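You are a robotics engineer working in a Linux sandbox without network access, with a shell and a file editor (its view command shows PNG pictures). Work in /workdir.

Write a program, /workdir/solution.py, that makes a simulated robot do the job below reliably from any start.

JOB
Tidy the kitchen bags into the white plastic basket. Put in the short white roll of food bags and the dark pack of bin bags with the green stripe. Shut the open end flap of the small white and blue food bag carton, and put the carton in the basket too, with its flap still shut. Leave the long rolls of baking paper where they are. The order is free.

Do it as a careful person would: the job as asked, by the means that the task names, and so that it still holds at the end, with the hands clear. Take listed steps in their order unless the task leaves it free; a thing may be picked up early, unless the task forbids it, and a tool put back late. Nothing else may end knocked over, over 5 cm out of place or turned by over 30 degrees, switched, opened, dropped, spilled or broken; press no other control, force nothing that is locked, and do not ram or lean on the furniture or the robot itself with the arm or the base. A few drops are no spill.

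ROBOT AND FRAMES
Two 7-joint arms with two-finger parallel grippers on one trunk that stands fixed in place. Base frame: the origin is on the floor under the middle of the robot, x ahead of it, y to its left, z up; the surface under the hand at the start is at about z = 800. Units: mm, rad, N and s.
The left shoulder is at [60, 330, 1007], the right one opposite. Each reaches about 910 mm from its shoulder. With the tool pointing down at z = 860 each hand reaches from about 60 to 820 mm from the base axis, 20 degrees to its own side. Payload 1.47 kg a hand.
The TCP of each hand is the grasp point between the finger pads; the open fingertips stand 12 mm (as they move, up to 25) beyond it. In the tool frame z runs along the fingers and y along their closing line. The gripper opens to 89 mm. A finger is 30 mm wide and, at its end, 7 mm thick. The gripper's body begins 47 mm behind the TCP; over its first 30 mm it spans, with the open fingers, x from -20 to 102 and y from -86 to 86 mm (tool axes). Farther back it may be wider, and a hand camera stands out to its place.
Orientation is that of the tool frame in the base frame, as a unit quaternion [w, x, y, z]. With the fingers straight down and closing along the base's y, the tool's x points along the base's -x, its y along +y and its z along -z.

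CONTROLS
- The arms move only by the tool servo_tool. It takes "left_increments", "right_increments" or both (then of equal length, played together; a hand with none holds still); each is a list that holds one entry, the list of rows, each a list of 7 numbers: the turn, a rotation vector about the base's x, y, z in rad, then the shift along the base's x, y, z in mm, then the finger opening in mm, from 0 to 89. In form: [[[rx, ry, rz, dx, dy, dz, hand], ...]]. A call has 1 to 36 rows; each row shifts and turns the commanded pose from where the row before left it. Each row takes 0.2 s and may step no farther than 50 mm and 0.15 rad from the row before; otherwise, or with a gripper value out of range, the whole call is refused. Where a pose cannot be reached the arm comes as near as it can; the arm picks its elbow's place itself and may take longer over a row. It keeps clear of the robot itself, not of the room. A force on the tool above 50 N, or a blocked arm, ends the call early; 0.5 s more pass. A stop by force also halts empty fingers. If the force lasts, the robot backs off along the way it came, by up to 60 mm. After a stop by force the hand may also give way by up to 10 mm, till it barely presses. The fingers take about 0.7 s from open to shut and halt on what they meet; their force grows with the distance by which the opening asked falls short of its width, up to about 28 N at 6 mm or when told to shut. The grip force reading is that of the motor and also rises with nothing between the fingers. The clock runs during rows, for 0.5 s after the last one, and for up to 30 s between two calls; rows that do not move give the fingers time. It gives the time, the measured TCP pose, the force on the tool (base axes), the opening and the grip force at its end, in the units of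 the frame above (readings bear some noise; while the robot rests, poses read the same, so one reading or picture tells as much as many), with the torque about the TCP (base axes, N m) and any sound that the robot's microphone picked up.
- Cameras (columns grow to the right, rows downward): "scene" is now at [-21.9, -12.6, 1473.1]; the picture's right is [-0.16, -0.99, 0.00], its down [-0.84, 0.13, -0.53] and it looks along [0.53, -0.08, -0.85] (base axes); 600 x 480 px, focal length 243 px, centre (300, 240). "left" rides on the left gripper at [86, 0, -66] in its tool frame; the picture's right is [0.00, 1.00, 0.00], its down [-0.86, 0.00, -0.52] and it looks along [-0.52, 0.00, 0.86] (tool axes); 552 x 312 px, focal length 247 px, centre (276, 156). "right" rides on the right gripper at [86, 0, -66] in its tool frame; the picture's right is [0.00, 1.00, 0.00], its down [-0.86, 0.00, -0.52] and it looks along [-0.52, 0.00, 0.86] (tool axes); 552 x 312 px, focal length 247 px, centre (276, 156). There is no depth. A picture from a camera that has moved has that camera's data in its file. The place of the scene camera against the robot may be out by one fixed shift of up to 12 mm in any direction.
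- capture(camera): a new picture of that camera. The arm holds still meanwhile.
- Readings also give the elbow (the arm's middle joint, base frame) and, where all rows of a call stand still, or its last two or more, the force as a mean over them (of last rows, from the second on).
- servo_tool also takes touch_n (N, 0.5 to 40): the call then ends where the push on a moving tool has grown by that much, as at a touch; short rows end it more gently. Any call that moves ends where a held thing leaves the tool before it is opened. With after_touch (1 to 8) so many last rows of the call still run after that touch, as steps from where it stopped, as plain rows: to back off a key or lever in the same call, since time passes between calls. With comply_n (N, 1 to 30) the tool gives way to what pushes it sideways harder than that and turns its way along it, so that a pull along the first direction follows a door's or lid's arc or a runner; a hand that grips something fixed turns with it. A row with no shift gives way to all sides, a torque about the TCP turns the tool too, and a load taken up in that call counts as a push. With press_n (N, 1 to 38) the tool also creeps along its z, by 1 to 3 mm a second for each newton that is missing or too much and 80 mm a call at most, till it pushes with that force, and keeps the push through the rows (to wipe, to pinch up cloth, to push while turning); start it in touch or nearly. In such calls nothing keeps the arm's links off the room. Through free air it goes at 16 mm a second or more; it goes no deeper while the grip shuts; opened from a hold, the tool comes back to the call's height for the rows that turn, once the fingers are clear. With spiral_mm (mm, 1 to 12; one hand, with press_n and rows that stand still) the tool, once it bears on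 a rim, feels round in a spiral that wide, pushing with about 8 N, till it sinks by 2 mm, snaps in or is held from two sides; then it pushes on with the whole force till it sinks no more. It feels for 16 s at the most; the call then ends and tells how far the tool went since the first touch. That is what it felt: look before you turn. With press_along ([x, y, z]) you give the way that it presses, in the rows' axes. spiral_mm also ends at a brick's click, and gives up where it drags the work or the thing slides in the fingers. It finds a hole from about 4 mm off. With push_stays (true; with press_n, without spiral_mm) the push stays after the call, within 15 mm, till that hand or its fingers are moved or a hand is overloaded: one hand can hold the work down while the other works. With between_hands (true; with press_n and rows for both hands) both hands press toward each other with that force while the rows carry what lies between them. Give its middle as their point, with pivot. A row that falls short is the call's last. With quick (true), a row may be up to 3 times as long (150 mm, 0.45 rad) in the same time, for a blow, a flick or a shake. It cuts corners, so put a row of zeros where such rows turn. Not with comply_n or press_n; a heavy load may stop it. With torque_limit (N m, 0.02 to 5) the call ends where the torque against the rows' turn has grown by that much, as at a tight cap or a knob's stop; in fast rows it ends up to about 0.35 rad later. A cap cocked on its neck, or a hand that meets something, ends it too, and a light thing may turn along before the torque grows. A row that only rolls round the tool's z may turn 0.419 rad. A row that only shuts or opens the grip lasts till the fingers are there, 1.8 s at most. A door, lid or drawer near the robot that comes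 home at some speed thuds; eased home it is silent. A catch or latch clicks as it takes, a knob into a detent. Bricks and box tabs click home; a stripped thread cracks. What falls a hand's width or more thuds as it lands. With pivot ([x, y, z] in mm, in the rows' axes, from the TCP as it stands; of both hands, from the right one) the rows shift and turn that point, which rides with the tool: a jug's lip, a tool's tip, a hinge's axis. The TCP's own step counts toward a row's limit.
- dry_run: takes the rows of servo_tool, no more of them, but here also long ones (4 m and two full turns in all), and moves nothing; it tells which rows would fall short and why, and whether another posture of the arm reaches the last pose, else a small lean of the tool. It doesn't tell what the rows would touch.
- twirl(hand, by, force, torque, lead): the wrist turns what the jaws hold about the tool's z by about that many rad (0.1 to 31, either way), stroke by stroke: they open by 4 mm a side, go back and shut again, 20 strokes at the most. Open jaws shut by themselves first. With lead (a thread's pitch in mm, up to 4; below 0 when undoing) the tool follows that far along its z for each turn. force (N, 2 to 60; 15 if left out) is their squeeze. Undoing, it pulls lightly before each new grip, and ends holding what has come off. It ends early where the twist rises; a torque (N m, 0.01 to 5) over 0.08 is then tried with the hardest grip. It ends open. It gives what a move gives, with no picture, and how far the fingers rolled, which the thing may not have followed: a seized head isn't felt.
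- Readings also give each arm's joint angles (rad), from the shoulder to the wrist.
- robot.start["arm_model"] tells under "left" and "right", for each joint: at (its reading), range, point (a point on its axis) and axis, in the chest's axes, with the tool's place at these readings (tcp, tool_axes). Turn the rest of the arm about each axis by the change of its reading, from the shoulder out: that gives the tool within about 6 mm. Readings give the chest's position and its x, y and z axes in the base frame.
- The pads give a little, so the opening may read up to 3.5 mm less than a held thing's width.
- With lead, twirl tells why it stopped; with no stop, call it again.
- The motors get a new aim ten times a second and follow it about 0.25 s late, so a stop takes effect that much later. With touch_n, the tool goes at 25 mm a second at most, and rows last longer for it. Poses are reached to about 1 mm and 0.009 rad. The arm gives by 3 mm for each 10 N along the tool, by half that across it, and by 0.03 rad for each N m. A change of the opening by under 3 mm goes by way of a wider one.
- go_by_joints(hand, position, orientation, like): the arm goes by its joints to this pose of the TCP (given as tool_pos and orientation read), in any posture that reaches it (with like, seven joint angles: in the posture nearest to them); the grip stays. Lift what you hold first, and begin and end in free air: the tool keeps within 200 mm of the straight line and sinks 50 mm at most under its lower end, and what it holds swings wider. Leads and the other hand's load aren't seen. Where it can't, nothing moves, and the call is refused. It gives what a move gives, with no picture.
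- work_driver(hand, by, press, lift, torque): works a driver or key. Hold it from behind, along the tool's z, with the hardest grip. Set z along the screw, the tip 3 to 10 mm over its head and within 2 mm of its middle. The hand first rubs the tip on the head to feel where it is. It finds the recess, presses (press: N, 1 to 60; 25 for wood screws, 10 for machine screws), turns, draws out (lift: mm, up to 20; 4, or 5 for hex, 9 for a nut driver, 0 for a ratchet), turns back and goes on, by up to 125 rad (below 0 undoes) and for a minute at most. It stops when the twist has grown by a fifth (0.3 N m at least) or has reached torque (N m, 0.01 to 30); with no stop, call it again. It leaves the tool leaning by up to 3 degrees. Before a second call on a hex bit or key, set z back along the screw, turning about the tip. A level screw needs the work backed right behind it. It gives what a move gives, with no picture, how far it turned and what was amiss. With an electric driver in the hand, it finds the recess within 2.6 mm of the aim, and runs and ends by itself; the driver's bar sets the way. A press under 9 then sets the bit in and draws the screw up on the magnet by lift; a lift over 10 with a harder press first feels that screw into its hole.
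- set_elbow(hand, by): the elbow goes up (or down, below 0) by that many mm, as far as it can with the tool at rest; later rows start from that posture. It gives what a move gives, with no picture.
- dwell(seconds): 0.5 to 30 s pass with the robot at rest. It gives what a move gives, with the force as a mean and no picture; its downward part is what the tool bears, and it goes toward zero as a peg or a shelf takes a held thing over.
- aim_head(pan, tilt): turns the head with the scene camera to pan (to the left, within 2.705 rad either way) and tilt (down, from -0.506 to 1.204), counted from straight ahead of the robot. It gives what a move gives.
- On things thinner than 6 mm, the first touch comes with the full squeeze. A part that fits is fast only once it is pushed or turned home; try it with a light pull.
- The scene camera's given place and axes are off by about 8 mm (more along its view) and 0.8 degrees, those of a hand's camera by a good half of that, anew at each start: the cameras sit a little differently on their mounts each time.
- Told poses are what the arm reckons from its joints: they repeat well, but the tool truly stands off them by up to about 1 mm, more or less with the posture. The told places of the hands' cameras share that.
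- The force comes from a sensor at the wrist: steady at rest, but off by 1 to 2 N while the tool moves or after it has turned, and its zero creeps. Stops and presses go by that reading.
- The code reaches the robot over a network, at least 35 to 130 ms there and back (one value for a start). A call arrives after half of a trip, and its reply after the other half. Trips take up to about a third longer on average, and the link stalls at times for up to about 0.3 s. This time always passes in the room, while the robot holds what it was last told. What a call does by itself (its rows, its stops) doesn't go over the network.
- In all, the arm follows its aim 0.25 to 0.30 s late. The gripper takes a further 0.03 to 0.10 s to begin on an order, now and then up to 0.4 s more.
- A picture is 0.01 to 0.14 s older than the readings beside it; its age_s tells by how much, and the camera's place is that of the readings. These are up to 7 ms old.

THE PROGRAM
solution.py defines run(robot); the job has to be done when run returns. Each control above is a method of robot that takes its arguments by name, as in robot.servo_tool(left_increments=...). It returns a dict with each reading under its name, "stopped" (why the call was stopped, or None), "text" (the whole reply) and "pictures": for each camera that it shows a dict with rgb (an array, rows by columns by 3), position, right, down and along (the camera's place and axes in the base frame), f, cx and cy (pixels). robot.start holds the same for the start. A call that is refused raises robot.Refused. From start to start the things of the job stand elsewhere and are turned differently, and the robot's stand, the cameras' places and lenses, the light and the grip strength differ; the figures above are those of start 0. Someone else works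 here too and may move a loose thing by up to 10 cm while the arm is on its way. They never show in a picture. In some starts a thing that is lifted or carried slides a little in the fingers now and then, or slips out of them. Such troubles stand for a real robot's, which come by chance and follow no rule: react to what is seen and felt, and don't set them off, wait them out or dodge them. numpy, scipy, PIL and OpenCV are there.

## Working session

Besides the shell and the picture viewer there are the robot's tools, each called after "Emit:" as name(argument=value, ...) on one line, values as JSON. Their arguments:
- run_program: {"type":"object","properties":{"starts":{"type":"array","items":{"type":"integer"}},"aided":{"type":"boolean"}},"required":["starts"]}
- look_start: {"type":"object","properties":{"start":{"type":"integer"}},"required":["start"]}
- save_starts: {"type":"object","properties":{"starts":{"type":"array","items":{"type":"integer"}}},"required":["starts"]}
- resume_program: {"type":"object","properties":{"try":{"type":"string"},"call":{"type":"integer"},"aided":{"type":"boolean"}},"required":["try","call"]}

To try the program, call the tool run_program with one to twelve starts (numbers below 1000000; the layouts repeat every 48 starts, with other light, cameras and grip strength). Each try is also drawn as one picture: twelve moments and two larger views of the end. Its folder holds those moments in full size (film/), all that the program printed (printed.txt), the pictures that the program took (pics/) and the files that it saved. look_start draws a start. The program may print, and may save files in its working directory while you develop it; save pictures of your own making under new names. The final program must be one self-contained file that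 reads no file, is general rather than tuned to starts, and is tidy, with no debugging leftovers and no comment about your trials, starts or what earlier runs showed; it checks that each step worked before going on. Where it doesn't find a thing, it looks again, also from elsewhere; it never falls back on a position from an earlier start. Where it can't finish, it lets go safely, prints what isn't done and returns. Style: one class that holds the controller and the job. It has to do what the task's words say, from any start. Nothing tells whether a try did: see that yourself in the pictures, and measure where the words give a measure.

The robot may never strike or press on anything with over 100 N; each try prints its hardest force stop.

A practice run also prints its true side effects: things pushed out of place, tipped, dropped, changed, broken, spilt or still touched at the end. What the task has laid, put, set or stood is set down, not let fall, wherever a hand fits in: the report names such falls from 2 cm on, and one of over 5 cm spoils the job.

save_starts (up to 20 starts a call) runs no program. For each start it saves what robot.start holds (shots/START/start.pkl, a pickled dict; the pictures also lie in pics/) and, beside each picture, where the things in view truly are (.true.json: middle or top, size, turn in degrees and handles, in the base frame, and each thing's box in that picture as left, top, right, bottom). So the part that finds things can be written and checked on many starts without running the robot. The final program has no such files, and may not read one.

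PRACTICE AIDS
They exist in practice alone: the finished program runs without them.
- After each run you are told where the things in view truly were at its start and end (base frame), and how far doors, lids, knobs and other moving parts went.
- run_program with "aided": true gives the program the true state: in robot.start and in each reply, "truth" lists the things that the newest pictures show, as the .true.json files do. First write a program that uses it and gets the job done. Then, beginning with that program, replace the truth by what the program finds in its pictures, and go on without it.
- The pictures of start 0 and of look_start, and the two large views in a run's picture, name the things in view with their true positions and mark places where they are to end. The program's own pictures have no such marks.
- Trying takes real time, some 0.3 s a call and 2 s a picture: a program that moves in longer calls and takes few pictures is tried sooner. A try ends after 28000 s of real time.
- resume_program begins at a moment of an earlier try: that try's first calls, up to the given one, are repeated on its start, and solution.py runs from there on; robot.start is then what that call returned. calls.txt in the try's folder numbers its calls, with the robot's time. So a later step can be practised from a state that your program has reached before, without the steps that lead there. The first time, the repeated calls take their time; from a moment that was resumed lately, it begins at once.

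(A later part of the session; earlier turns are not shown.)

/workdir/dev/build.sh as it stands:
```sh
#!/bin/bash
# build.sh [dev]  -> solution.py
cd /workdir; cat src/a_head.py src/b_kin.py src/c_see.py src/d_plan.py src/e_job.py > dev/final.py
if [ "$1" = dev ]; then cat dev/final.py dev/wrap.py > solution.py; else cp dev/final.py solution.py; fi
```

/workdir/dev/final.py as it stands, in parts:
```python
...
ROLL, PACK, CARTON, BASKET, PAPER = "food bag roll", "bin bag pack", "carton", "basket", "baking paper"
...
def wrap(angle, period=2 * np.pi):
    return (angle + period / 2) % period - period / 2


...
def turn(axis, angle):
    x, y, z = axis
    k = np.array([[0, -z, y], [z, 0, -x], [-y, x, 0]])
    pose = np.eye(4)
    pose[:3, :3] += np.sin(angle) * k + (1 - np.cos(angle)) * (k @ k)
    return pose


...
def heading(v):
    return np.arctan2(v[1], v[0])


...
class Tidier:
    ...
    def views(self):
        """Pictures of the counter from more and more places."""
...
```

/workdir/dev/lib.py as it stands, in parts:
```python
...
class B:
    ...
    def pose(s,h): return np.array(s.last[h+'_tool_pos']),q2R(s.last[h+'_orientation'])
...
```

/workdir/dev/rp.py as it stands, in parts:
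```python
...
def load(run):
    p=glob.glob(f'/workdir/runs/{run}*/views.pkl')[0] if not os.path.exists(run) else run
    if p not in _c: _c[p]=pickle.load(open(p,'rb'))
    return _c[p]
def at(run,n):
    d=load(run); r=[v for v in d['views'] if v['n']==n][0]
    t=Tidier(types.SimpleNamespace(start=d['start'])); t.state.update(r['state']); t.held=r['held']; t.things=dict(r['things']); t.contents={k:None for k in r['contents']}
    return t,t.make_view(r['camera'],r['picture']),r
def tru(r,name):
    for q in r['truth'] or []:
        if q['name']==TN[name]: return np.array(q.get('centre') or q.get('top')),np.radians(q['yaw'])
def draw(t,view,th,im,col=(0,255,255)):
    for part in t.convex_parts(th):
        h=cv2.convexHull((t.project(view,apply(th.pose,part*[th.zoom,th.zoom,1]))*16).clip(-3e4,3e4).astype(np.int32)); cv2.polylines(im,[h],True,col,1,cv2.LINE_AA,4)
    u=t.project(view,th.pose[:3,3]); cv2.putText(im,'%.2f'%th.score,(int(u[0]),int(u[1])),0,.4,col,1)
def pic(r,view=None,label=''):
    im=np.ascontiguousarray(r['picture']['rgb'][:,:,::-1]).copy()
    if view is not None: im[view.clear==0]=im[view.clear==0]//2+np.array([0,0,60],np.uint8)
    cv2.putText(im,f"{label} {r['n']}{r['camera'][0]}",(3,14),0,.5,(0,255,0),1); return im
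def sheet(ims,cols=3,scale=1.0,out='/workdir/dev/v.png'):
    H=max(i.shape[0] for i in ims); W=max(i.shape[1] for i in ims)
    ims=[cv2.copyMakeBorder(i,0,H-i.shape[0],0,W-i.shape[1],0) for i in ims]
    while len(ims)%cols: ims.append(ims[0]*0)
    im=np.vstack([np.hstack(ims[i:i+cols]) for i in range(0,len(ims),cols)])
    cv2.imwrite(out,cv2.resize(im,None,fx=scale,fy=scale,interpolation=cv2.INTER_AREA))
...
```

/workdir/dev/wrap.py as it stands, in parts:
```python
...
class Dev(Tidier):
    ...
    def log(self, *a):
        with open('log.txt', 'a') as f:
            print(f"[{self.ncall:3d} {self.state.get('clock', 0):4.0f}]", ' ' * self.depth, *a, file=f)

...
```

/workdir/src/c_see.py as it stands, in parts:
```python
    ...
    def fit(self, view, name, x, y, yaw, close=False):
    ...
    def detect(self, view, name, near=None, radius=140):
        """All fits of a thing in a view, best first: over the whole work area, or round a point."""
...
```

```bash
cd /workdir; cat src/e_job.py
```

```text
    # ---------------------------------------------------------------- moving

    def call(self, control, **arguments):
        """Use a control and keep its readings; raises where a held thing has left the fingers."""
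        reply = getattr(self.robot, control)(**arguments)
        self.state.update(reply)
        if "click" in str(reply.get("heard", "")):
            self.flap = "shut"
        if self.held and not self.grips_something(self.held.hand):
            if control != "dwell":
                self.call("dwell", seconds=1.0)
            else:
                name, self.held = self.held.thing.name, None
                raise RuntimeError(f"the {name} slipped from the fingers")
        return reply

    def grips_something(self, hand):
        return self.width(hand) > 25 and self.state[hand + "_gripper_force"] > 2.0

    def look(self, camera):
        return self.make_view(camera, self.call("capture", camera=camera)["pictures"][camera])

    def slide(self, hand, *poses, step=30.0, **options):
        """Take the tool along straight lines through poses; returns why it stopped early, or None."""
        rows, last = [], self.tool(hand)
        for pose in poses:
            twist, offset = gap(last, pose)
            count = int(np.ceil(max(np.linalg.norm(offset) / step, np.linalg.norm(twist) / 0.1, 1)))
            rows += [[*(twist / count).tolist(), *(offset / count).tolist(), float(self.opening[hand])]] * count
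            last = pose
        for first in range(0, len(rows), 36):
            stopped = self.call("servo_tool", **{hand + "_increments": [rows[first:first + 36]]}, **options)["stopped"]
            if stopped:
                return stopped
        return None

    def go(self, hand, *poses, step=30.0):
        """Slide through free air, and check that the tool got there."""
        stopped = self.slide(hand, *poses, step=step)
        twist, offset = gap(self.tool(hand), poses[-1])
        if stopped or np.linalg.norm(offset) > 12 or np.linalg.norm(twist) > 0.08:
            raise RuntimeError(f"the {hand} hand fell short: {stopped or 'out of reach'}")

    def set_opening(self, hand, opening):
        self.opening[hand] = opening
        self.slide(hand, self.tool(hand))

    def travel(self, hand, pose):
        """Go to a pose by the joints, so that the elbow stays up and the wrist keeps clear of its ends.

        Beside the robot the arm swings only while it is drawn in, since the room there is not known.
        """
        goal = self.inverse(hand, pose)
        if goal is None:
            raise RuntimeError(f"the {hand} hand cannot reach a pose")
        stops = [self.joints(hand), goal]
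        arms = [(end[:2, 3] - self.shoulder(hand)[:2]) * [1, SIDE[hand]] for end in (self.tool(hand), pose)]
        (near, far), k = sorted(arms, key=np.linalg.norm), int(np.linalg.norm(arms[1]) < np.linalg.norm(arms[0]))
        if heading(near) > max(heading(far), 0) + 0.5 and np.linalg.norm(far) > 400:
            swung = stops[k].copy()
            swung[0] -= (heading(near) - max(heading(far), 0)) * SIDE[hand] * self.models[hand].axes[0, 2]
            swung[6] = (stops[0][6] + goal[6]) / 2
            stops.insert(1, swung)
        for joints in [each for leg in zip(stops, stops[1:]) for each in self.route(hand, *leg)]:
            pose = self.forward(hand, joints)[0]
            x, y, z, w = Rotation.from_matrix(pose[:3, :3]).as_quat().tolist()
            stopped = self.call("go_by_joints", hand=hand, position=pose[:3, 3].tolist(), orientation=[w, x, y, z],
                                like=joints.tolist())["stopped"]
            if stopped:
                raise RuntimeError(f"the {hand} arm was stopped: {stopped}")

    def route(self, hand, start, goal, depth=2):
        """Postures up to a goal, with more in between where the hand would sag or swing out wide."""
        points = self.hand_points(89)
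        if self.held and self.held.hand == hand:
            points = np.vstack([points, apply(self.held.offset, self.body_points(self.held.thing))])
        tools = np.array([self.forward(hand, joints)[0] for joints in np.linspace(start, goal, 9)])
        lowest = apply(tools, points)[..., 2].min(1)
        sag = min(lowest[0], lowest[-1], CARRY_HEIGHT) - lowest.min()
        shoulder = self.shoulder(hand)
        chord = (tools[0, :3, 3] + tools[-1, :3, 3]) / 2
        radius, wanted = (np.linalg.norm((point - shoulder)[:2]) for point in (tools[4, :3, 3], chord))
        wanted = max(wanted, 380)
        if depth == 0 or (sag < 8 and radius < wanted + 35):
            return [goal]
        middle = tools[4].copy()
        middle[:2, 3] = shoulder[:2] + (middle[:2, 3] - shoulder[:2]) * min(wanted / radius, 1)
        middle[2, 3] += max(sag, 0) + 5
        between = self.inverse(hand, middle, (start + goal) / 2)
        if between is None:
            return [goal]
        return self.route(hand, start, between, depth - 1) + self.route(hand, between, goal, depth - 1)

    def rise(self, hand):
        """Bring the hand and its load up to carrying height."""
        pose = self.tool(hand)
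        load = apply(self.held.offset, self.body_points(self.held.thing)) if self.held and self.held.hand == hand else None
        points = self.hand_points(60) if load is None else np.vstack([self.hand_points(60), load])
        missing = CARRY_HEIGHT - apply(pose, points)[:, 2].min()
        if missing > 15:
            first = shift(z=min(missing, 40)) @ pose
            over = self.raised(hand, first, load)
            self.slide(hand, first, shift(z=missing) @ pose if over is None else over)

    def perch(self, hand, azimuth=65, gaze=-55):
        """A high pose near the shoulder; the angles, in degrees outward, turn the arm and the camera's gaze."""
        azimuth, gaze = np.radians([azimuth, gaze]) * SIDE[hand]
        return frame(self.shoulder(hand) * [1, 1, 0] + level(azimuth) * 270 + Z * 1200, -Z, -level(gaze))

    def park(self, hand):
        if np.linalg.norm(np.append(*gap(self.tool(hand), self.perch(hand))) * [99, 99, 99, 1, 1, 1]) > 10:
            self.rise(hand)
            self.travel(hand, self.perch(hand))

    # ---------------------------------------------------------------- looking for things

    def views(self):
        """Pictures of the counter from more and more places."""
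        for hand in HANDS:
            self.park(hand)
        yield [self.look(camera) for camera in ("scene", *HANDS)]
        for azimuth, gaze in ((65, 20), (10, -25), (75, 100), (-35, -70)):
            for hand in HANDS:
                self.travel(hand, self.perch(hand, azimuth, gaze))
                view = self.look(hand)
                self.park(hand)
                yield [view]

    def sighting(self, views, name):
        """The best fit of a thing over some views; a fit counts for more where another view bears it out."""
        others = self.things.values()
        fits = [(view, thing) for view in views for thing in self.detect(view, name) if thing.score > 0.6
                and thing.seen > 0.6 and all(self.distance_to(other, thing.pose[:3, 3]) > 5 for other in others)]
        best, best_weight = None, 0.85
        for view, thing in fits:
            middle = thing.pose[:3, 3]
            support = max((other.score for elsewhere, other in fits
                           if elsewhere is not view and np.linalg.norm(other.pose[:3, 3] - middle) < 60), default=0.0)
            in_vain = sum(missed == name and np.linalg.norm(middle - place) < 50 for missed, place in self.misses)
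            weight = (thing.score * min(thing.seen + 0.25, 1) + 0.3 * support - 0.1 * in_vain
                      + 0.1 * (0.8 - np.linalg.norm(middle - view.position) / 1000))
            if weight > best_weight:
                best, best_weight = thing, weight
        return best

    def search(self, *names):
        """Look over the counter till the named things are found, and note all others on the way."""
        for views in self.views():
            for name in (BASKET, PAPER, CARTON, ROLL, PACK):
                thing = None if name in self.things or name in self.contents else self.sighting(views, name)
                if thing is not None:
                    self.things[name] = thing
                    self.first_places.setdefault(name, thing.pose[:3, 3])
            if all(name in self.things for name in names):
                return

    def look_closely(self, hand, name):
        """Fit a thing anew in the hand's camera, near where it was last seen; returns it and the view."""
        before = self.things[name]
        for again in (False, True):
            if again:
                self.travel(hand, self.view_from_above(hand, before, elsewhere=True))
            view = self.look(hand)
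            fits = [self.fit(view, name, *before.pose[:2, 3], heading(before.pose[:, 0]), close=True)]
            if fits[0].score < 0.9 or name == PACK:
                fits += self.detect(view, name, before.pose[:3, 3])
            thing = max(fits, key=lambda fit: fit.score * min(fit.seen + 0.35, 1))
            if thing.score > 0.65 and thing.seen > 0.4:
                if thing.hinge is None and thing.pose[:3, 0] @ before.pose[:3, 0] < 0:
                    thing.pose = thing.pose @ turn(Z, np.pi)
                self.things[name] = thing
                return thing, view
        self.misses.append((name, self.things.pop(name).pose[:3, 3]))
        raise RuntimeError(f"the {name} is not where it was seen")

    def look_into_basket(self):
        """Measure where the basket stands, and return the look of its floor."""
        hand = self.basket_hand()
        self.park(OTHER[hand])
        for _ in range(3):
            before = self.things[BASKET]
            self.travel(hand, self.view_from_above(hand, before))
            basket, view = self.look_closely(hand, BASKET)
            if basket.seen > 0.7 and np.linalg.norm(gap(before.pose, basket.pose)[1]) < 50:
                break
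        return self.floor_look(view)

    def check_arrival(self, name, laid=None):
        """Count a thing as in the basket if its floor looks changed where the thing was laid, or else more covered."""
        look = self.look_into_basket()
        empty, last = self.floor_looks[0], self.floor_looks[-1]
        covered = self.changes(look, empty)
        cells = self.changes(look, last).sum() if laid else covered.sum() - self.changes(last, empty).sum()
        if 4 * cells > 0.3 * SIZE[name][0] * SIZE[name][1]:
            self.contents[name] = laid
            self.floor_looks.append(look)
            rows, columns = np.indices(covered.shape)
            points = 2.0 * np.stack([columns, rows, 0 * rows], -1) - [*FLOOR_MAP, 0]
            for thing in filter(None, self.contents.values()):
                covered |= self.distance_to(thing, points) < 0
            self.floor_room = 2 * (distance_transform_edt(~covered) - distance_transform_edt(covered))

    # ---------------------------------------------------------------- the steps of the job

    def pick_up(self, name):
        """Grip a thing and lift it; returns whether this grip can take it to the basket."""
        grip, doubted = None, False
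        for _ in range(8):
            thing = self.things[name]
            if grip is None:
                grip, doubted = self.choose_grip(thing), False
            if grip is None:
                self.draw_nearer(name)
                continue
            hand = grip.hand
            self.park(OTHER[hand])
            self.travel(hand, self.view_before_grip(grip, thing))
            seen, _ = self.look_closely(hand, name)
            twist, offset = gap(thing.pose, seen.pose)
            grip.pose = seen.pose @ np.linalg.inv(thing.pose) @ grip.pose
            same = np.array_equal(seen.hinge, thing.hinge) and np.array_equal(seen.size, thing.size)
            if not same or np.linalg.norm(offset) > 30 or np.linalg.norm(twist) > 0.12 or not self.workable(grip):
                grip = None
                continue
            if np.linalg.norm(gap(self.tool(hand), grip.pose)[0]) > 0.5:
                self.travel(hand, self.raised(hand, shift(z=40) @ grip.pose))
            self.opening[hand] = grip.opening
            self.go(hand, grip.pose @ shift(z=-55))
            if doubted or self.lies_below(hand, seen):
                self.take(seen, grip)
                return grip.direct
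            doubted = True
            self.opening[hand] = 89.0
            self.rise(hand)
        raise RuntimeError(f"no grip on the {name}")

    def lies_below(self, hand, thing):
        """Whether a last picture, from just over a thing, still shows it where it was measured."""
        view = self.look(hand)
        if thing.name == PACK:
            seen = self.fit_pack(view, *thing.pose[:2, 3], heading(thing.pose[:, 0]))
        else:
            seen = self.fit_outline(view, Record(**vars(thing)))
        twist, offset = gap(np.eye(4), np.linalg.inv(thing.pose) @ seen.pose)
        return seen.score > 0.5 and abs(offset[0]) < 25 and abs(offset[1]) < 7 and abs(twist[2]) < 0.12

    def take(self, thing, grip):
        hand = grip.hand
        if self.slide(hand, grip.pose, step=10, touch_n=6):
            self.go(hand, grip.pose @ shift(z=-55))
            raise RuntimeError(f"the fingers met something on the way down to the {thing.name}")
        # The carton dents under a hard grip: it is felt for at both its widths, and squeezed by a few mm only.
        for opening in np.subtract(SIZE[CARTON][1:], 3.5) if thing.name == CARTON else [0.0]:
            self.set_opening(hand, opening)
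            if self.grips_something(hand):
                break
        if not self.grips_something(hand) or not thing.size[1] - 14 < self.width(hand) < thing.size[1] + 13:
            self.let_go(hand, grip.opening)
            raise RuntimeError(f"the fingers did not close round the {thing.name}")
        self.held = Record(hand=hand, thing=self.things.pop(thing.name), offset=grip.offset, width=self.width(hand))
        self.rise(hand)

    def let_go(self, hand, opening):
        """Open the fingers, draw them back along their length and rise."""
        self.held = None
        self.set_opening(hand, opening)
        self.slide(hand, self.tool(hand) @ shift(z=-35), step=18)
        self.rise(hand)
        self.set_opening(hand, 89.0)

    def draw_nearer(self, name):
        """Slide a thing that no grip can reach toward the robot, with the fingertips on its top."""
        choice = self.choose_draw(self.things[name])
        if choice is None:
            raise RuntimeError(f"the {name} is out of reach")
        hand = choice[0]
        self.park(OTHER[hand])
        self.travel(hand, self.view_before_grip(Record(hand=hand, pose=choice[1]), self.things[name]))
        thing, _ = self.look_closely(hand, name)
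        choice = self.choose_draw(thing)
        if choice is None or choice[0] != hand or self.choose_grip(thing) is not None:
            return
        _, pose, way = choice
        self.opening[hand] = 30.0
        self.go(hand, shift(z=25) @ pose)
        if self.slide(hand, shift(z=-10) @ pose, step=5, touch_n=2.5):
            self.slide(hand, shift(*way) @ self.tool(hand), step=10, press_n=4, press_along=[0, 0, -1])
            thing.pose = shift(*way) @ thing.pose
        self.rise(hand)
        self.set_opening(hand, 89.0)

    def shut_flap(self):
        """Fold the held carton's flap with the other hand's fingertips till its tab clicks home."""
        holder, carton = self.held.hand, self.held.thing
        pusher = OTHER[holder]
        pose, lean, twist = self.choose_flap_stroke(holder, carton, self.held.offset)
        self.travel(holder, pose)
        self.set_opening(pusher, 0.0)
        beside, *over, past, home = self.flap_stroke(carton, self.tool(holder) @ self.held.offset, lean, twist)
        self.travel(pusher, beside)
        self.flap = "pushed"
        for _ in range(2):
            self.go(pusher, over[0])
            if not self.slide(pusher, *over[1:], past, step=10, touch_n=4):
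                self.slide(pusher, home, step=5, touch_n=3)
            self.go(pusher, shift(*gap(home, past)[1] * 2) @ self.tool(pusher), beside)
            if self.flap == "shut":
                carton.hinge = None
                break
        self.park(pusher)
        self.set_opening(pusher, 89.0)

    def set_down(self, pose, over, depth):
        """Lower the held thing toward a tool pose till it bears, at most by depth further; returns the height left."""
        hand = self.held.hand
        self.travel(hand, over)
        if not self.slide(hand, shift(z=40) @ pose, step=10, touch_n=4):
            if not self.slide(hand, shift(z=-depth) @ pose, step=5, touch_n=2.5):
                return None
        return self.tool(hand)[2, 3] - pose[2, 3]

    def put_on_counter(self):
        """Lay the held thing where the basket's hand can take it well."""
        hand, thing, offset = self.held.hand, self.held.thing, self.held.offset
        _, pose, over = self.first_way_down(hand, thing, offset, *self.places_on_counter(hand, thing, offset))
        if pose is None:
            raise RuntimeError(f"no free place for the {thing.name}")
        if self.set_down(pose, over, 12) is None:
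            raise RuntimeError(f"the {thing.name} met no counter")
        lie = self.tool(hand) @ offset
        self.things[thing.name] = self.make_thing(thing.name, *lie[:2, 3], heading(lie[:, 0]),
                                                  thing.size[1] < thing.size[2], thing.hinge, thing.flap)
        self.brought_nearer.add(thing.name)
        self.let_go(hand, min(thing.size[1] + 20, 89))

    def put_in_basket(self):
        """Set the held thing down in the basket; returns it as it lies in the frame of the floor."""
        hand, thing, offset = self.held.hand, self.held.thing, self.held.offset
        places = self.places_in_basket(hand, thing, offset, self.later_costs(thing.name))
        _, pose, over = self.first_way_down(hand, thing, offset, *places)
        if pose is None:
            raise RuntimeError(f"no place in the basket for the {thing.name}")
        height = self.set_down(pose, over, 12)
        if height is None or height > 60:
            raise RuntimeError(f"the {thing.name} did not come to rest in the basket")
        lie = np.linalg.inv(self.floor()) @ self.tool(hand) @ offset
        thing.pose = shift(*lie[:2, 3]) @ turn(Z, heading(lie[:, 0]))
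        self.let_go(hand, self.held.width + 11)
        return thing

    def clear_hands(self):
        """Lay down what is held, and have both hands open and up."""
        for hand in HANDS:
            self.rise(hand)
        if self.held:
            self.park(OTHER[self.held.hand])
            self.put_on_counter()
        for hand in HANDS:
            if self.opening[hand] != 89:
                self.set_opening(hand, 89.0)

    def tidy(self, name):
        """One go at bringing a thing into the basket."""
        self.clear_hands()
        if BASKET not in self.things:
            self.search(BASKET)
            if BASKET not in self.things:
                raise RuntimeError("the basket could not be found")
            self.floor_looks = self.floor_looks or [self.look_into_basket()]
        if name not in self.things and name in self.first_places:
            self.check_arrival(name)
            if name in self.contents:
                return
        if name not in self.things:
            self.search(name)
            if name not in self.things:
                raise RuntimeError(f"the {name} could not be found")
        direct = self.pick_up(name)
        if direct and self.held.thing.hinge is not None:
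            self.shut_flap()
        if direct and self.held.thing.hinge is None:
            self.check_arrival(name, self.put_in_basket())
        else:
            self.put_on_counter()

    def attempt(self, step, *arguments):
        """Run a step; returns whether it went without a setback."""
        try:
            step(*arguments)
        except (RuntimeError, self.robot.Refused) as setback:
            print(f"Setback: {setback}.")
            return False
        return True

    def give_up_hold(self):
        """Lower what is held straight down till it bears, and let go."""
        hand = self.held.hand
        self.slide(hand, shift(z=COUNTER - self.tool(hand)[2, 3]) @ self.tool(hand), step=10, touch_n=3)
        self.let_go(hand, self.held.width + 11)

    def run(self):
        for name in ITEMS * 2:
            for _ in range(5):
                if name not in self.contents:
                    self.attempt(self.tidy, name)
        if not self.attempt(self.clear_hands) and self.held:
            self.attempt(self.give_up_hold)
        for hand in HANDS:
            self.attempt(self.park, hand)
        for name in ITEMS:
            if name not in self.contents:
                print(f"Not done: the {name} is not in the basket.")
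        if self.flap != "shut" and CARTON not in self.contents:
            print("Not done: the carton's flap is not shut.")


def run(robot):
    Tidier(robot).run()
```

```bash
cd /workdir; cat dev/wrap.py dev/sum.py dev/rp.py dev/ed.py
```

```text
# ======================================================================= DEV ONLY
import pickle, time, traceback, copy
TRUE = {'food bag roll': ROLL, 'roll of bin bags': PACK, 'food bag carton': CARTON, 'white basket': BASKET,
        'unwrapped baking paper roll': PAPER}


def fmt(t):
    return f"{t.name.split()[-1]} ({t.pose[0,3]:.0f},{t.pose[1,3]:.0f}) y{np.degrees(heading(t.pose[:,0])):.0f} sc {t.score:.2f} seen {getattr(t,'seen',-1):.2f} z{t.zoom:.2f}" + (f" h{None if t.hinge is None else t.hinge.astype(int).tolist()}{t.flap}{' SIDE' * bool(t.size[1]<t.size[2])}" if t.name == CARTON else '')


class Dev(Tidier):
    def __init__(self, robot):
        self.ncall = 0
        self.saved = []
        self.truth = {}
        self.depth = 0
        super().__init__(robot)
        self.note_truth(robot.start)

    def note_truth(self, reply):
        for t in reply.get('truth') or []:
            self.truth[TRUE.get(t['name'], t['name'])] = t

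    def log(self, *a):
        with open('log.txt', 'a') as f:
            print(f"[{self.ncall:3d} {self.state.get('clock', 0):4.0f}]", ' ' * self.depth, *a, file=f)

    def attempt(self, step, *a):
        try:
            step(*a)
        except (RuntimeError, self.robot.Refused) as e:
            self.log('SETBACK', str(e)[:150])
            print('Setback', self.ncall, str(e)[:80])
            return False
        return True

    def call(self, control, **kw):
        self.ncall += 1
        try:
            reply = super().call(control, **kw)
        except self.robot.Refused as e:
            self.log('REFUSED', control, e)
            raise
        finally:
            s = self.state
            hands = [h for h in HANDS if kw.get('hand') == h or h + '_increments' in kw]
            with open('calls.log', 'a') as f:
                f.write(f"{self.ncall} {s.get('clock')} {control} {kw.get('camera', '')} { {k: v for k, v in kw.items() if k in ('touch_n', 'press_n')} or ''} " + ' '.join(
                    f"{h} pos {s[h + '_tool_pos']} w {s[h + '_grip_width']} gf {s[h + '_gripper_force']} F {s[h + '_contact_force']} T {s[h + '_wrist_torque']} q {np.round(s[h + '_joint angles'], 2).tolist()}" for h in hands)
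                    + f" {s.get('stopped') or ''} {s.get('heard') or ''}\n")
                s.pop('heard', None)
        if reply.get('stopped') and not (self.held and 'as was asked' in reply['stopped']):
            self.log('stopped', control, reply['stopped'][:90].replace('the force on the tool changed by as much as was asked', 'TOUCH'), [np.round(self.state[h + '_contact_force'], 1).tolist() for h in HANDS])
        if reply.get('heard'):
            self.log('heard', reply['heard'])
        if control == 'capture':
            self.note_truth(reply)
            self.saved.append(dict(n=self.ncall, camera=kw['camera'], picture=reply['pictures'][kw['camera']], truth=reply.get('truth'),
                                   state={k: v for k, v in self.state.items() if k not in ('pictures', 'truth')},
                                   held=copy.deepcopy(self.held), things=copy.deepcopy(self.things), contents=copy.deepcopy(self.contents)))
        return reply

    def err(self, t):
        q = self.truth.get(t.name)
        if not q:
            return ''
        c = np.array(q.get('centre') or q.get('top'))
        period = 360 if t.hinge is not None else 180
        return f" | err {np.round(t.pose[:2,3]-c[:2]).tolist()} dyaw {wrap(np.degrees(heading(t.pose[:,0]))-q['yaw'], period):.1f}"

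    def search(self, *names):
        old = set(self.things)
        super().search(*names)
        for t in self.things.values():
            if t.name not in old:
                self.log('  found', fmt(t), self.err(t))

    def lies_below(self, hand, thing):
        r = super().lies_below(hand, thing)
        if not r:
            self.log('  NOT BELOW', self.err(thing))
        return r

    def check_arrival(self, name, laid=None):
        n = len(self.floor_looks)
        super().check_arrival(name, laid)
        L = self.floor_looks
        self.log('  arrival', name, bool(laid), name in self.contents, 'share %.2f' % (4 * self.changes(L[-1], L[-2]).sum() / SIZE[name][0] / SIZE[name][1]) if len(L) > n else '')

    def set_down(self, pose, over, depth):
        b = self.things.get(BASKET)
        L = np.linalg.inv(self.floor()) @ pose @ self.held.offset if b else np.eye(4)
        r = super().set_down(pose, over, depth)
        self.log('  set_down at', L[:2, 3].round().tolist(), 'x' if abs(L[0, 0]) < .5 else 'l', 'tilt %.0f' % np.degrees(np.arccos(min(L[2, 2], 1))), 'height', r if r is None else round(r, 1))
        return r

    def look_closely(self, hand, name, *a, **k):
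        t, v = super().look_closely(hand, name, *a, **k)
        self.log('  close', hand, fmt(t), self.err(t))
        return t, v

    def choose_grip(self, thing):
        t0 = time.process_time()
        g = super().choose_grip(thing)
        self.log('  grip', None if g is None else f"{g.hand} cost {g.cost:.1f} kind {g.kind} roll {np.degrees(g.roll):.0f} open {g.opening} direct {g.direct}", f"cpu {time.process_time()-t0:.1f}")
        return g


def traced(name):
    def method(self, *a, **k):
        self.log(name, *[x if isinstance(x, (str, int, float, list)) else '' for x in a])
        self.depth += 1
        try:
            return getattr(Tidier, name)(self, *a, **k)
        finally:
            self.depth -= 1
    return method


for _name in TRACE if 'TRACE' in globals() else ('tidy', 'pick_up', 'take', 'draw_nearer', 'shut_flap', 'put_on_counter', 'put_in_basket', 'give_up_hold'):
    if hasattr(Tidier, _name) and _name not in Dev.__dict__:
        setattr(Dev, _name, traced(_name))


def run(robot):
    job = Dev(robot)
    t0 = time.process_time()
    try:
        job.run()
    except BaseException:
        print(traceback.format_exc())
    job.log('END cpu', round(time.process_time() - t0))
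    start = dict(robot.start)
    with open('views.pkl', 'wb') as f:
        pickle.dump(dict(start=start, views=job.saved), f)
# short digest of tries: sum.py 017
import sys,glob,re
for d in sorted(glob.glob(f'/workdir/runs/{sys.argv[1]}*'),key=lambda d:int(d.split('start')[-1])):
    try: L=open(d+'/log.txt').read().splitlines()
    except Exception: continue
    o=[]
    for l in L:
        n=l[1:4].strip(); t=l[10:].strip()
        if t.startswith('SETBACK'): o.append(f'\n   !{n} {t[8:70]}\n  ')
        elif t.startswith('tidy'): o.append('|'+t.split()[-1][0].upper())
        elif t.startswith('heard'): o.append(f'<{t[6:]}@{n}>')
        elif t.startswith('NOT BELOW'): o.append(f'NB@{n}'+''.join(re.findall(r'\[.*?\]',t)).replace('.0','').replace(' ',''))
        elif t.startswith('set_down'): o.append('sd'+re.search(r'\] (.)',t)[1]+'%s'%t.split()[-1])
        elif t.startswith('arrival'): o.append('arr'+(t.split()[-1] if 'share' in t else 'NO'))
        elif t.startswith('draw'): o.append('draw')
        elif t.startswith('put_on'): o.append('>')
        elif t.startswith('stopped') or t.startswith('REFUSED'): o.append(f'STOP@{n}')
        elif t.startswith('close') or t.startswith('found'):
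            sc=float(re.search(r'sc (\S+)',t)[1]); e=re.search(r'err \[(.*?), (.*?)\] dyaw (\S+)',t); w=t.split()[2 if t[0]=='c' else 1]
            bad=e and ((float(e[1])**2+float(e[2])**2)**.5>(9 if t[0]=='c' else 45) or abs(float(e[3]))>4)
            if bad or sc<.8 or 'SIDE' in t or (w=='carton' and ']99' not in t): o.append(f"{t[0]}:{w}@{n}({sc}"+(f" e{float(e[1]):.0f},{float(e[2]):.0f},{float(e[3]):.0f}" if e else '')+(' '+re.search(r' h(.*?) +(\||$)',t+' ')[1].replace(' ','') if w=='carton' else '')+')')
        elif t.startswith('END'): o.append(l[:10]+t[4:])
    print(d.split('/')[-1],' '.join(o))
# replay helpers for views.pkl
import sys,pickle,time,types,glob,os
exec(open('/workdir/dev/final.py').read())
import __main__
TN={ROLL:'food bag roll',PACK:'roll of bin bags',CARTON:'food bag carton',BASKET:'white basket',PAPER:'unwrapped baking paper roll'}
_c={}
def load(run):
    p=glob.glob(f'/workdir/runs/{run}*/views.pkl')[0] if not os.path.exists(run) else run
    if p not in _c: _c[p]=pickle.load(open(p,'rb'))
    return _c[p]
def at(run,n):
    d=load(run); r=[v for v in d['views'] if v['n']==n][0]
    t=Tidier(types.SimpleNamespace(start=d['start'])); t.state.update(r['state']); t.held=r['held']; t.things=dict(r['things']); t.contents={k:None for k in r['contents']}
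    return t,t.make_view(r['camera'],r['picture']),r
def tru(r,name):
    for q in r['truth'] or []:
        if q['name']==TN[name]: return np.array(q.get('centre') or q.get('top')),np.radians(q['yaw'])
def draw(t,view,th,im,col=(0,255,255)):
    for part in t.convex_parts(th):
        h=cv2.convexHull((t.project(view,apply(th.pose,part*[th.zoom,th.zoom,1]))*16).clip(-3e4,3e4).astype(np.int32)); cv2.polylines(im,[h],True,col,1,cv2.LINE_AA,4)
    u=t.project(view,th.pose[:3,3]); cv2.putText(im,'%.2f'%th.score,(int(u[0]),int(u[1])),0,.4,col,1)
def pic(r,view=None,label=''):
    im=np.ascontiguousarray(r['picture']['rgb'][:,:,::-1]).copy()
    if view is not None: im[view.clear==0]=im[view.clear==0]//2+np.array([0,0,60],np.uint8)
    cv2.putText(im,f"{label} {r['n']}{r['camera'][0]}",(3,14),0,.5,(0,255,0),1); return im
def sheet(ims,cols=3,scale=1.0,out='/workdir/dev/v.png'):
    H=max(i.shape[0] for i in ims); W=max(i.shape[1] for i in ims)
    ims=[cv2.copyMakeBorder(i,0,H-i.shape[0],0,W-i.shape[1],0) for i in ims]
    while len(ims)%cols: ims.append(ims[0]*0)
    im=np.vstack([np.hstack(ims[i:i+cols]) for i in range(0,len(ims),cols)])
    cv2.imwrite(out,cv2.resize(im,None,fx=scale,fy=scale,interpolation=cv2.INTER_AREA))
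def fmt(t): return f"{t.name[:6]} ({t.pose[0,3]:.0f},{t.pose[1,3]:.0f}) yaw {np.degrees(heading(t.pose[:,0])):.0f} sc {t.score:.2f} seen {t.seen:.2f} z {t.zoom:.3f} h {None if t.hinge is None else t.hinge.astype(int).tolist()} {'side' if t.size[1]<t.size[2] else ''}"
def sub(path, old, new, count=1):
    path='/workdir/'+path
    s=open(path).read()
    assert s.count(old)>=1, (path, old[:60])
    open(path,'w').write(s.replace(old,new,count))
def between(path, a, b, new):
    path='/workdir/'+path
    s=open(path).read()
    i=s.index(a); j=s.index(b,i) if b else len(s)
    open(path,'w').write(s[:i]+new+s[j:])
A,B,C,D,E,W='src/a_head.py','src/b_kin.py','src/c_see.py','src/d_plan.py','src/e_job.py','dev/wrap.py'
```

```bash
cd /workdir/dev; cat t3.py; cat e5.py; python3 - <<'E'
import pickle
d=pickle.load(open('/workdir/runs/017_start12/views.pkl','rb'))
for v in d['views']:
    for q in v['truth'] or []:
        if 'carton' in q['name']:
            print(v['n'],q); break
    else: continue
    break
E
python3 sum.py 017
```

```text
from t1 import *
from scipy.optimize import minimize
# free fit of the rim: x,y,yaw,sx,sy at nominal height
for s in (0,2,3,9,12,15,19,21,22,23,26,27,28,30,37,42,43,46):
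    d=pickle.load(open(f'/workdir/shots/{s}/start.pkl','rb')); T=truth(s)['white basket']; t=Tidier(types.SimpleNamespace(start=d))
    pic=d['pictures']['right']; v=t.make_view('right',pic)
    p=np.array([T['top'][0],T['top'][1],np.radians(T['yaw'])*100,385,275.])
    def mk(p):
        th=t.make_thing(BASKET,p[0],p[1],p[2]/100); th.size[:2]=p[3:]; return th
    for reach in (14,10,6,4,3,2):
        th=mk(p); P,U,N=t.outline(v,th); off,st,seen=t.edges(v,U,N,reach)
        L=apply(np.linalg.inv(th.pose),P); c=th.pose[:3,3]
        M=(X,Y,np.cross(Z,P-c)/100,L[:,:1]/385*th.pose[:3,0],L[:,1:2]/275*th.pose[:3,1])
        S=np.column_stack([np.sum((t.project(v,P+m)-U)*N,1) for m in M]); mv=np.zeros(5)
        for _ in range(5):
            w=np.clip(st/.15-.3,0,1)/(1+(3*(off-S@mv)/reach)**2); mv=np.linalg.solve((S.T*w)@S+.01*np.eye(5),(S.T*w)@off)
        p+=mv
    print(s,'f',pic['f'],'camz',pic['position'][2],'d',(p[:2]-T['top'][:2]).round(1),'size',p[3:].round(1),'res %.2f'%np.median(abs(off[seen])))
def run(robot):
    import pickle,io,contextlib
    b=C(robot); out={}
    def cap(n,c): out[n]=(b.cap(c)['pictures'][c],b.pose('left'),b.pose('right'),dict(b.T))
    def look(h,cam,tgt,up):
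        a=unit(np.array(tgt,float)-cam); r=unit(np.cross(a,up)); d=np.cross(a,r)
        R=np.column_stack([-.518*a-.855*d,r,.855*a-.518*d])
        b.jgo(h,np.array(cam,float)-R@[86,0,-66],R)
    with contextlib.redirect_stdout(io.StringIO()):
        b.jgo('right',[450,-170,1120],frame(-Z,[0,-1,0]))
        look('left',np.array([450,190,1160.]),[450,-170,1160],-Z)
        for g in (89,72,50,0):
            b.gr('right',g,3); cap('g%d'%g,'left')
        b.gr('right',89); b.jgo('right',[450,-170,1120],frame(-Z,[1,0,0])); cap('side','left')
        b.jgo('right',[600,-316,1100],frame(-Z,[1,0,0])); cap('bk','right')
        b.jgo('right',[560,-316,1150],frame(-Z,[0,-1,0])); cap('bk2','right')
        b.jgo('right',[300,-500,1200],frame(-Z,[1,0,0]))
        look('left',np.array([500,150,1000.]),[600,-316,860],-Z); cap('bk3','left')
        c=np.array(b.T['roll of bin bags']['centre']); a=np.radians(b.T['roll of bin bags']['yaw']); u=np.array([np.cos(a),np.sin(a),0]); v=np.cross(Z,u)
        b.jgo('left',c+Z*150,frame(-Z,u)); cap('p1','left')
        b.jgo('left',c+Z*150+v*30,frame(-Z,v)); cap('p2','left')
        b.jgo('left',c+Z*150-v*30,frame(-Z,-v)); cap('p3','left')
    c,u=b.carton(); d=unit([c[0]-60,c[1]-330,0]); th=np.radians(45)
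    z=d*np.sin(th)-Z*np.cos(th); R=frame(z,d)
    tip=c+Z*27+d*8
    b.jgo('left',tip-z*12+Z*110-d*90,R); cap('c1','left')
    b.move('left',tip-z*12+Z*30,R); print(b.q('left'))
    b.move('left',tip-z*12-Z*5,R,touch_n=2,step=5); print(b.q('left'))
    r=b.play('left',b.rows('left',b.pose('left')[0]-d*150,R,step=10),press_n=4,press_along=[0,0,-1]); print(b.pose('left')[0],r['left_contact_force'],r['clock'],r['text'][-300:])
    b.move('left',b.pose('left')[0]+Z*100-d*60,R); cap('c2','left')
    print(b.T['food bag carton'])
    pickle.dump(out,open('out.pkl','wb'))
3 {'name': 'carton flap', 'centre': [827.0, -8.0, 857.0], 'handles': [[822.0, -26.0, 861.0]], 'moves': 'turns', 'axis': [-0.97, 0.24, 0.0], 'pivot': [833.0, 19.0, 853.0], 'now': 99.2, 'shut_open': [0.0, 170.0]}
017_start0 |R sdx1.3 arr0.82 |P sdl2.7 arr0.51 |C > sdl1.1 |C 
   !75 the carton slipped from the fingers
   |C arrNO 
   !95 the carton slipped from the fingers
   |C arrNO f:carton@104(1.0 e-1,2,1 [0,0,1]65) c:carton@108(0.85 e-11,5,0 [0,0,1]40) 
   !114 the carton slipped from the fingers
   |C arrNO f:carton@123(0.96 e1,1,2 [0,0,1]65) c:carton@127(0.73 e-5,3,0 [0,0,1]40) <click@138> sdl-0.0 arr1.10 [153  292]cpu 29
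017_start7 |R c:roll@11(0.78 e-1,1,0) sdx6.2 arr1.61 |P > sdl1.3 |P sdl4.8 arr1.17 |C > sdx0.6 |C <click@93> sdl3.0 arr1.18 [108  238]cpu 19
017_start12 |R NB@13[-44,-17] sdx0.8 arr0.79 |P c:pack@36(0.99 e9,-2,0) 
   !42 the bin bag pack slipped from the fingers
   |P arrNO sdl1.1 arr0.40 |C draw STOP@81 
   !99 the carton slipped from the fingers
   |C arrNO f:carton@108(0.98 e5,-0,1 [0,0,1]65) c:carton@112(0.9 e-12,4,1 [0,0,1]40) <click@123> sdl5.1 arr0.90 [137  255]cpu 20
017_start40 |R sdx0.3 arr0.82 |P sdx1.1 arr0.67 |C > sdl3.2 |C 
   !76 the carton slipped from the fingers
   |C arrNO f:carton@84(1.0 e1,-17,0 [0,0,1]65) c:carton@87(0.96 e3,0,-0 [0,0,-1]80) c:carton@89(0.95 e3,1,-0 [0,0,-1]80) > sdx-0.9 |C 
   !126 the carton slipped from the fingers
   |C arrNO f:carton@134(1.0 e1,-16,0 [0,0,1]65) c:carton@138(0.78 e-2,1,0 [0,0,1]65) <click@151> sdx-1.0 arr0.83 [167  333]cpu 32
```

```bash
cd /workdir/dev; ./build.sh dev; cat > t4.py <<'E'
# close carton fits vs truth over saved tries
from rp import *
import re
rows=[]; ims=[]
pat=sys.argv[1:] or ['015','017']
for run in sorted(sum([glob.glob(f'/workdir/runs/{p}*') for p in pat],[])):
    if not os.path.exists(run+'/views.pkl'): continue
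    ns=[int(l[1:4]) for l in open(run+'/log.txt') if ' close ' in l and 'carton' in l]
    for n in ns:
        t,v,r=at(run+'/views.pkl',n)
        T=tru(r,CARTON)
        if T is None or CARTON not in t.things: continue
        fl=[q['now'] for q in r['truth'] if q['name']=='carton flap']
        b=t.things[CARTON]; t0=time.process_time()
        fits=[t.fit(v,CARTON,*b.pose[:2,3],heading(b.pose[:,0]),close=True)]
        if fits[0].score<.9: fits+=t.detect(v,CARTON,b.pose[:3,3])
        th=max(fits,key=lambda f:f.score*min(f.seen+.35,1))
        e=(th.pose[:3,3]-T[0])@turn(Z,T[1])[:3,:3]; dy=np.degrees(wrap(heading(th.pose[:,0])-T[1]))
        bad=abs(e[0])>5 or abs(e[1])>5 or abs(dy)>3 or th.hinge is not Z or th.score<.8
        rows.append([*e[:2],dy,th.score])
        if bad or (fl and abs(fl[0]-99)>3):
            print(run[-12:],n,'e %.0f %.0f dy %.0f'%(e[0],e[1],dy),'sc %.2f'%th.score,'flap',fl,th.flap,th.hinge,th.top_only,'z%.2f'%th.zoom,'%.1fs'%(time.process_time()-t0))
            im=pic(r,None,run[-11:]); draw(t,v,th,im); ims.append(im)
rows=np.array(rows); print(len(rows),'rms',np.sqrt((rows[:,:3]**2).mean(0)).round(1),'mean',rows.mean(0).round(2))
sheet(ims[:9],3,.8)
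E
python3 t4.py
```

```text
s/015_start0 75 e -6 1 dy 0 sc 0.86 flap [99.2] 99 [0. 0. 1.] True z1.05 1.3s
s/015_start0 91 e -15 -1 dy 0 sc 0.96 flap [98.7] 130 [0. 0. 1.] False z0.94 0.5s
s/015_start0 112 e -30 -4 dy -0 sc 0.78 flap [65.1] 130 [0. 0. 1.] True z0.91 1.2s
s/015_start0 114 e -2 2 dy -0 sc 0.84 flap [65.1] 99 [0. 0. 1.] True z0.91 1.0s
s/015_start0 116 e 3 -5 dy 0 sc 0.92 flap [65.1] 65 [0. 0. 1.] True z0.98 0.3s
s/015_start0 118 e 12 -4 dy -0 sc 0.85 flap [65.1] 99 [-0. -1. -0.] False z1.02 1.1s
s/015_start0 120 e 34 -4 dy 180 sc 0.84 flap [65.1] 40 [0. 0. 1.] True z0.94 1.1s
s/015_start0 122 e -1 2 dy -0 sc 0.83 flap [65.1] 99 [0. 0. 1.] False z0.91 1.0s
s/015_start0 124 e 6 -4 dy 0 sc 0.91 flap [65.1] 65 [0. 0. 1.] False z0.98 1.0s
s/015_start0 126 e 32 -4 dy 180 sc 0.88 flap [65.1] 40 [0. 0. 1.] True z0.94 1.1s
s/015_start0 128 e 33 -4 dy 180 sc 0.84 flap [65.1] 40 [0. 0. 1.] False z0.94 1.3s
s/015_start0 130 e -1 2 dy -0 sc 0.83 flap [65.1] 99 [0. 0. 1.] False z0.91 1.0s
s/015_start0 132 e 6 -4 dy -0 sc 0.96 flap [65.1] 65 [0. 0. 1.] False z0.98 1.1s
s/015_start0 134 e 12 -4 dy -0 sc 0.85 flap [65.1] 99 [-0. -1. -0.] False z1.02 1.1s
s/015_start0 136 e 34 -4 dy 180 sc 0.84 flap [65.1] 40 [0. 0. 1.] True z0.94 1.2s
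s/015_start0 138 e 34 -4 dy 180 sc 0.84 flap [65.1] 40 [0. 0. 1.] True z0.94 1.2s
s/015_start0 140 e 12 -4 dy -0 sc 0.87 flap [65.1] 99 [-0. -1. -0.] False z1.01 1.2s
s/015_start0 142 e -5 -4 dy -0 sc 0.86 flap [65.1] 65 [0. 0. 1.] True z0.91 1.1s
s/015_start0 144 e 13 -4 dy -0 sc 0.87 flap [65.1] 99 [-0. -1. -0.] False z1.01 1.2s
s/015_start0 146 e -5 -4 dy -0 sc 0.86 flap [65.1] 65 [0. 0. 1.] True z0.91 1.2s
s/015_start0 148 e 8 -5 dy 1 sc 0.82 flap [65.1] 65 [0. 0. 1.] False z0.97 1.7s
s/015_start0 150 e 34 -4 dy 180 sc 0.89 flap [65.1] 40 [0. 0. 1.] True z0.92 2.0s
s/015_start0 152 e 34 -4 dy 180 sc 0.84 flap [65.1] 40 [0. 0. 1.] True z0.94 2.0s
s/015_start0 154 e 34 -4 dy 180 sc 0.88 flap [65.1] 40 [0. 0. 1.] False z0.92 1.3s
s/015_start0 156 e 33 -4 dy 180 sc 0.84 flap [65.1] 40 [0. 0. 1.] False z0.94 1.4s
s/015_start0 158 e 9 -5 dy 1 sc 0.84 flap [65.1] 65 [0. 0. 1.] False z0.97 1.3s
s/015_start0 160 e -2 -4 dy -0 sc 0.84 flap [65.1] 80 [-0. -0. -1.] True z0.92 1.4s
s/015_start0 162 e -38 -4 dy -0 sc 0.78 flap [65.1] 99 [0. 0. 1.] True z0.91 1.1s
s/015_start0 164 e -42 2 dy -0 sc 0.62 flap [65.1] 99 [0. 0. 1.] False z0.91 1.1s
s/015_start0 166 e -6 3 dy -1 sc 0.87 flap [65.1] 99 [0. 0. 1.] True z0.95 1.2s
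s/015_start0 168 e -12 2 dy -0 sc 0.79 flap [65.1] 99 [0. 0. 1.] False z0.91 1.5s
s/015_start0 170 e 8 -4 dy 0 sc 1.00 flap [65.1] 65 [0. 0. 1.] False z0.97 0.4s
s/015_start0 172 e 33 -5 dy 180 sc 0.84 flap [65.1] 40 [0. 0. 1.] False z0.94 1.1s
s/015_start0 174 e 34 -4 dy -0 sc 0.75 flap [65.1] 80 [-0. -0. -1.] False z0.91 1.1s
s/015_start0 176 e -43 2 dy -0 sc 0.63 flap [65.1] 99 [0. 0. 1.] False z0.91 1.1s
s/015_start0 178 e -6 4 dy -1 sc 0.87 flap [65.1] 99 [0. 0. 1.] False z0.95 1.1s
s/015_start0 180 e 4 -5 dy 0 sc 0.82 flap [65.1] 65 [0. 0. 1.] True z0.98 1.1s
s/015_start0 182 e -38 -4 dy -0 sc 0.78 flap [65.1] 99 [0. 0. 1.] True z0.91 1.4s
s/015_start0 184 e -43 2 dy -0 sc 0.61 flap [65.1] 99 [0. 0. 1.] True z0.91 1.3s
s/015_start0 186 e -6 4 dy -1 sc 0.86 flap [65.1] 99 [0. 0. 1.] True z0.95 1.2s
s/015_start0 188 e -12 2 dy -0 sc 0.78 flap [65.1] 99 [0. 0. 1.] False z0.91 1.1s
s/015_start0 190 e 8 -5 dy 0 sc 0.88 flap [65.1] 65 [0. 0. 1.] False z0.97 1.2s
s/015_start0 192 e 33 -4 dy 180 sc 0.83 flap [65.1] 40 [0. 0. 1.] False z0.94 1.3s
s/015_start0 194 e 16 -4 dy -0 sc 0.78 flap [65.1] 40 [0. 0. 1.] True z0.91 1.1s
s/015_start0 196 e -41 3 dy -0 sc 0.66 flap [65.1] 65 [0. 0. 1.] True z0.93 1.1s
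s/015_start0 198 e -6 4 dy -1 sc 0.87 flap [65.1] 99 [0. 0. 1.] True z0.95 1.1s
s/015_start0 200 e -12 2 dy -0 sc 0.77 flap [65.1] 99 [0. 0. 1.] False z0.91 1.0s
s/015_start0 202 e 8 -5 dy 0 sc 0.93 flap [65.1] 65 [0. 0. 1.] False z0.97 1.5s
s/015_start0 204 e 34 -4 dy 180 sc 0.84 flap [65.1] 40 [0. 0. 1.] False z0.95 1.7s
s/015_start0 206 e 9 -3 dy -0 sc 0.88 flap [65.1] 65 [0. 0. 1.] False z0.97 1.8s
s/015_start0 208 e 34 -4 dy 180 sc 0.83 flap [65.1] 40 [0. 0. 1.] False z0.94 1.3s
s/015_start0 210 e -1 2 dy -0 sc 0.84 flap [65.1] 99 [0. 0. 1.] False z0.91 1.1s
s/015_start0 212 e -0 -4 dy -0 sc 0.87 flap [65.1] 80 [-0. -0. -1.] False z0.92 1.0s
s/015_start0 214 e -1 2 dy -0 sc 0.84 flap [65.1] 99 [0. 0. 1.] False z0.91 1.1s
s/015_start0 216 e -1 -4 dy -0 sc 0.89 flap [65.1] 80 [-0. -0. -1.] False z0.92 1.2s
s/015_start0 218 e 9 -3 dy -1 sc 0.94 flap [65.1] 65 [0. 0. 1.] False z0.97 0.4s
s/015_start0 220 e 34 -4 dy 180 sc 0.82 flap [65.1] 40 [0. 0. 1.] False z0.94 1.4s
s/015_start0 222 e 34 -4 dy 180 sc 0.89 flap [65.1] 40 [0. 0. 1.] True z0.92 1.0s
s/015_start0 224 e 34 -4 dy 180 sc 0.84 flap [65.1] 40 [0. 0. 1.] True z0.94 1.0s
s/015_start0 226 e -2 3 dy -0 sc 0.84 flap [65.1] 99 [0. 0. 1.] False z0.91 1.1s
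s/015_start0 228 e -1 -4 dy -0 sc 0.88 flap [65.1] 80 [-0. -0. -1.] False z0.92 1.0s
s/015_start0 230 e -4 3 dy -1 sc 0.88 flap [65.1] 99 [0. 0. 1.] True z0.92 1.0s
s/015_start0 232 e -1 -4 dy -0 sc 0.87 flap [65.1] 80 [-0. -0. -1.] False z0.92 1.3s
s/015_start0 234 e -28 -3 dy -0 sc 0.81 flap [65.1] 130 [0. 0. 1.] True z0.91 1.3s
s/015_start0 236 e 8 -4 dy -0 sc 0.89 flap [65.1] 80 [-0. -0. -1.] False z0.93 1.0s
s/015_start0 238 e 33 -4 dy 180 sc 0.88 flap [65.1] 40 [0. 0. 1.] True z0.94 1.2s
/015_start12 91 e -3 -5 dy -0 sc 1.00 flap [95.6] 99 [0. 0. 1.] False z0.99 0.3s
/015_start12 114 e 0 -2 dy 1 sc 0.85 flap [65.9] 65 [0. 0. 1.] False z0.98 1.0s
/015_start12 116 e -10 1 dy 1 sc 0.77 flap [65.9] 65 [0. 0. 1.] True z0.93 1.0s
/015_start12 118 e -8 1 dy 1 sc 0.78 flap [65.9] 65 [0. 0. 1.] True z0.94 1.0s
/015_start40 74 e -4 -2 dy 0 sc 0.82 flap [71.5] 65 [0. 0. 1.] True z0.96 1.1s
/015_start40 76 e -6 -2 dy 0 sc 0.94 flap [71.5] 99 [0. 0. 1.] True z0.94 0.4s
/015_start40 78 e -5 -2 dy 0 sc 0.81 flap [71.5] 65 [0. 0. 1.] True z0.96 1.1s
/015_start40 80 e -5 -2 dy 0 sc 0.94 flap [71.5] 99 [0. 0. 1.] True z0.94 0.4s
/015_start40 82 e -4 -2 dy -0 sc 0.82 flap [71.5] 65 [0. 0. 1.] False z0.96 1.3s
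/015_start40 84 e -6 -2 dy 0 sc 0.94 flap [71.5] 99 [0. 0. 1.] True z0.94 0.4s
/015_start40 86 e -4 -2 dy 0 sc 0.82 flap [71.5] 65 [0. 0. 1.] True z0.96 1.0s
s/017_start0 50 e -6 1 dy 0 sc 0.86 flap [99.2] 99 [0. 0. 1.] True z1.05 1.0s
s/017_start0 69 e 7 -4 dy 0 sc 0.96 flap [98.7] 99 [0. 0. 1.] False z1.01 0.4s
s/017_start0 88 e -6 -4 dy 0 sc 0.85 flap [86.4] 99 [0. 0. 1.] True z1.00 1.0s
s/017_start0 108 e 12 -2 dy 0 sc 0.85 flap [51.0] 40 [0. 0. 1.] False z1.01 1.0s
s/017_start0 127 e 5 -2 dy 0 sc 0.73 flap [33.0] 40 [0. 0. 1.] True z1.01 1.0s
/017_start12 112 e 13 0 dy 1 sc 0.90 flap [57.3] 40 [0. 0. 1.] False z1.03 0.3s
/017_start40 87 e -0 -3 dy -0 sc 0.96 flap [55.3] 80 [-0. -0. -1.] False z1.00 0.3s
/017_start40 89 e 1 -3 dy -0 sc 0.95 flap [55.3] 80 [-0. -0. -1.] True z1.00 0.4s
/017_start40 118 e 1 -1 dy 0 sc 0.90 flap [95.8] 99 [0. 0. 1.] True z1.00 1.1s
/017_start40 120 e -2 -1 dy 0 sc 0.86 flap [95.8] 99 [0. 0. 1.] True z0.99 1.0s
/017_start40 138 e 1 -2 dy 0 sc 0.78 flap [82.1] 65 [0. 0. 1.] True z1.01 0.9s
98 rms [19.   3.2 74.9] mean [ 3.25 -1.75 31.15  0.86]
```

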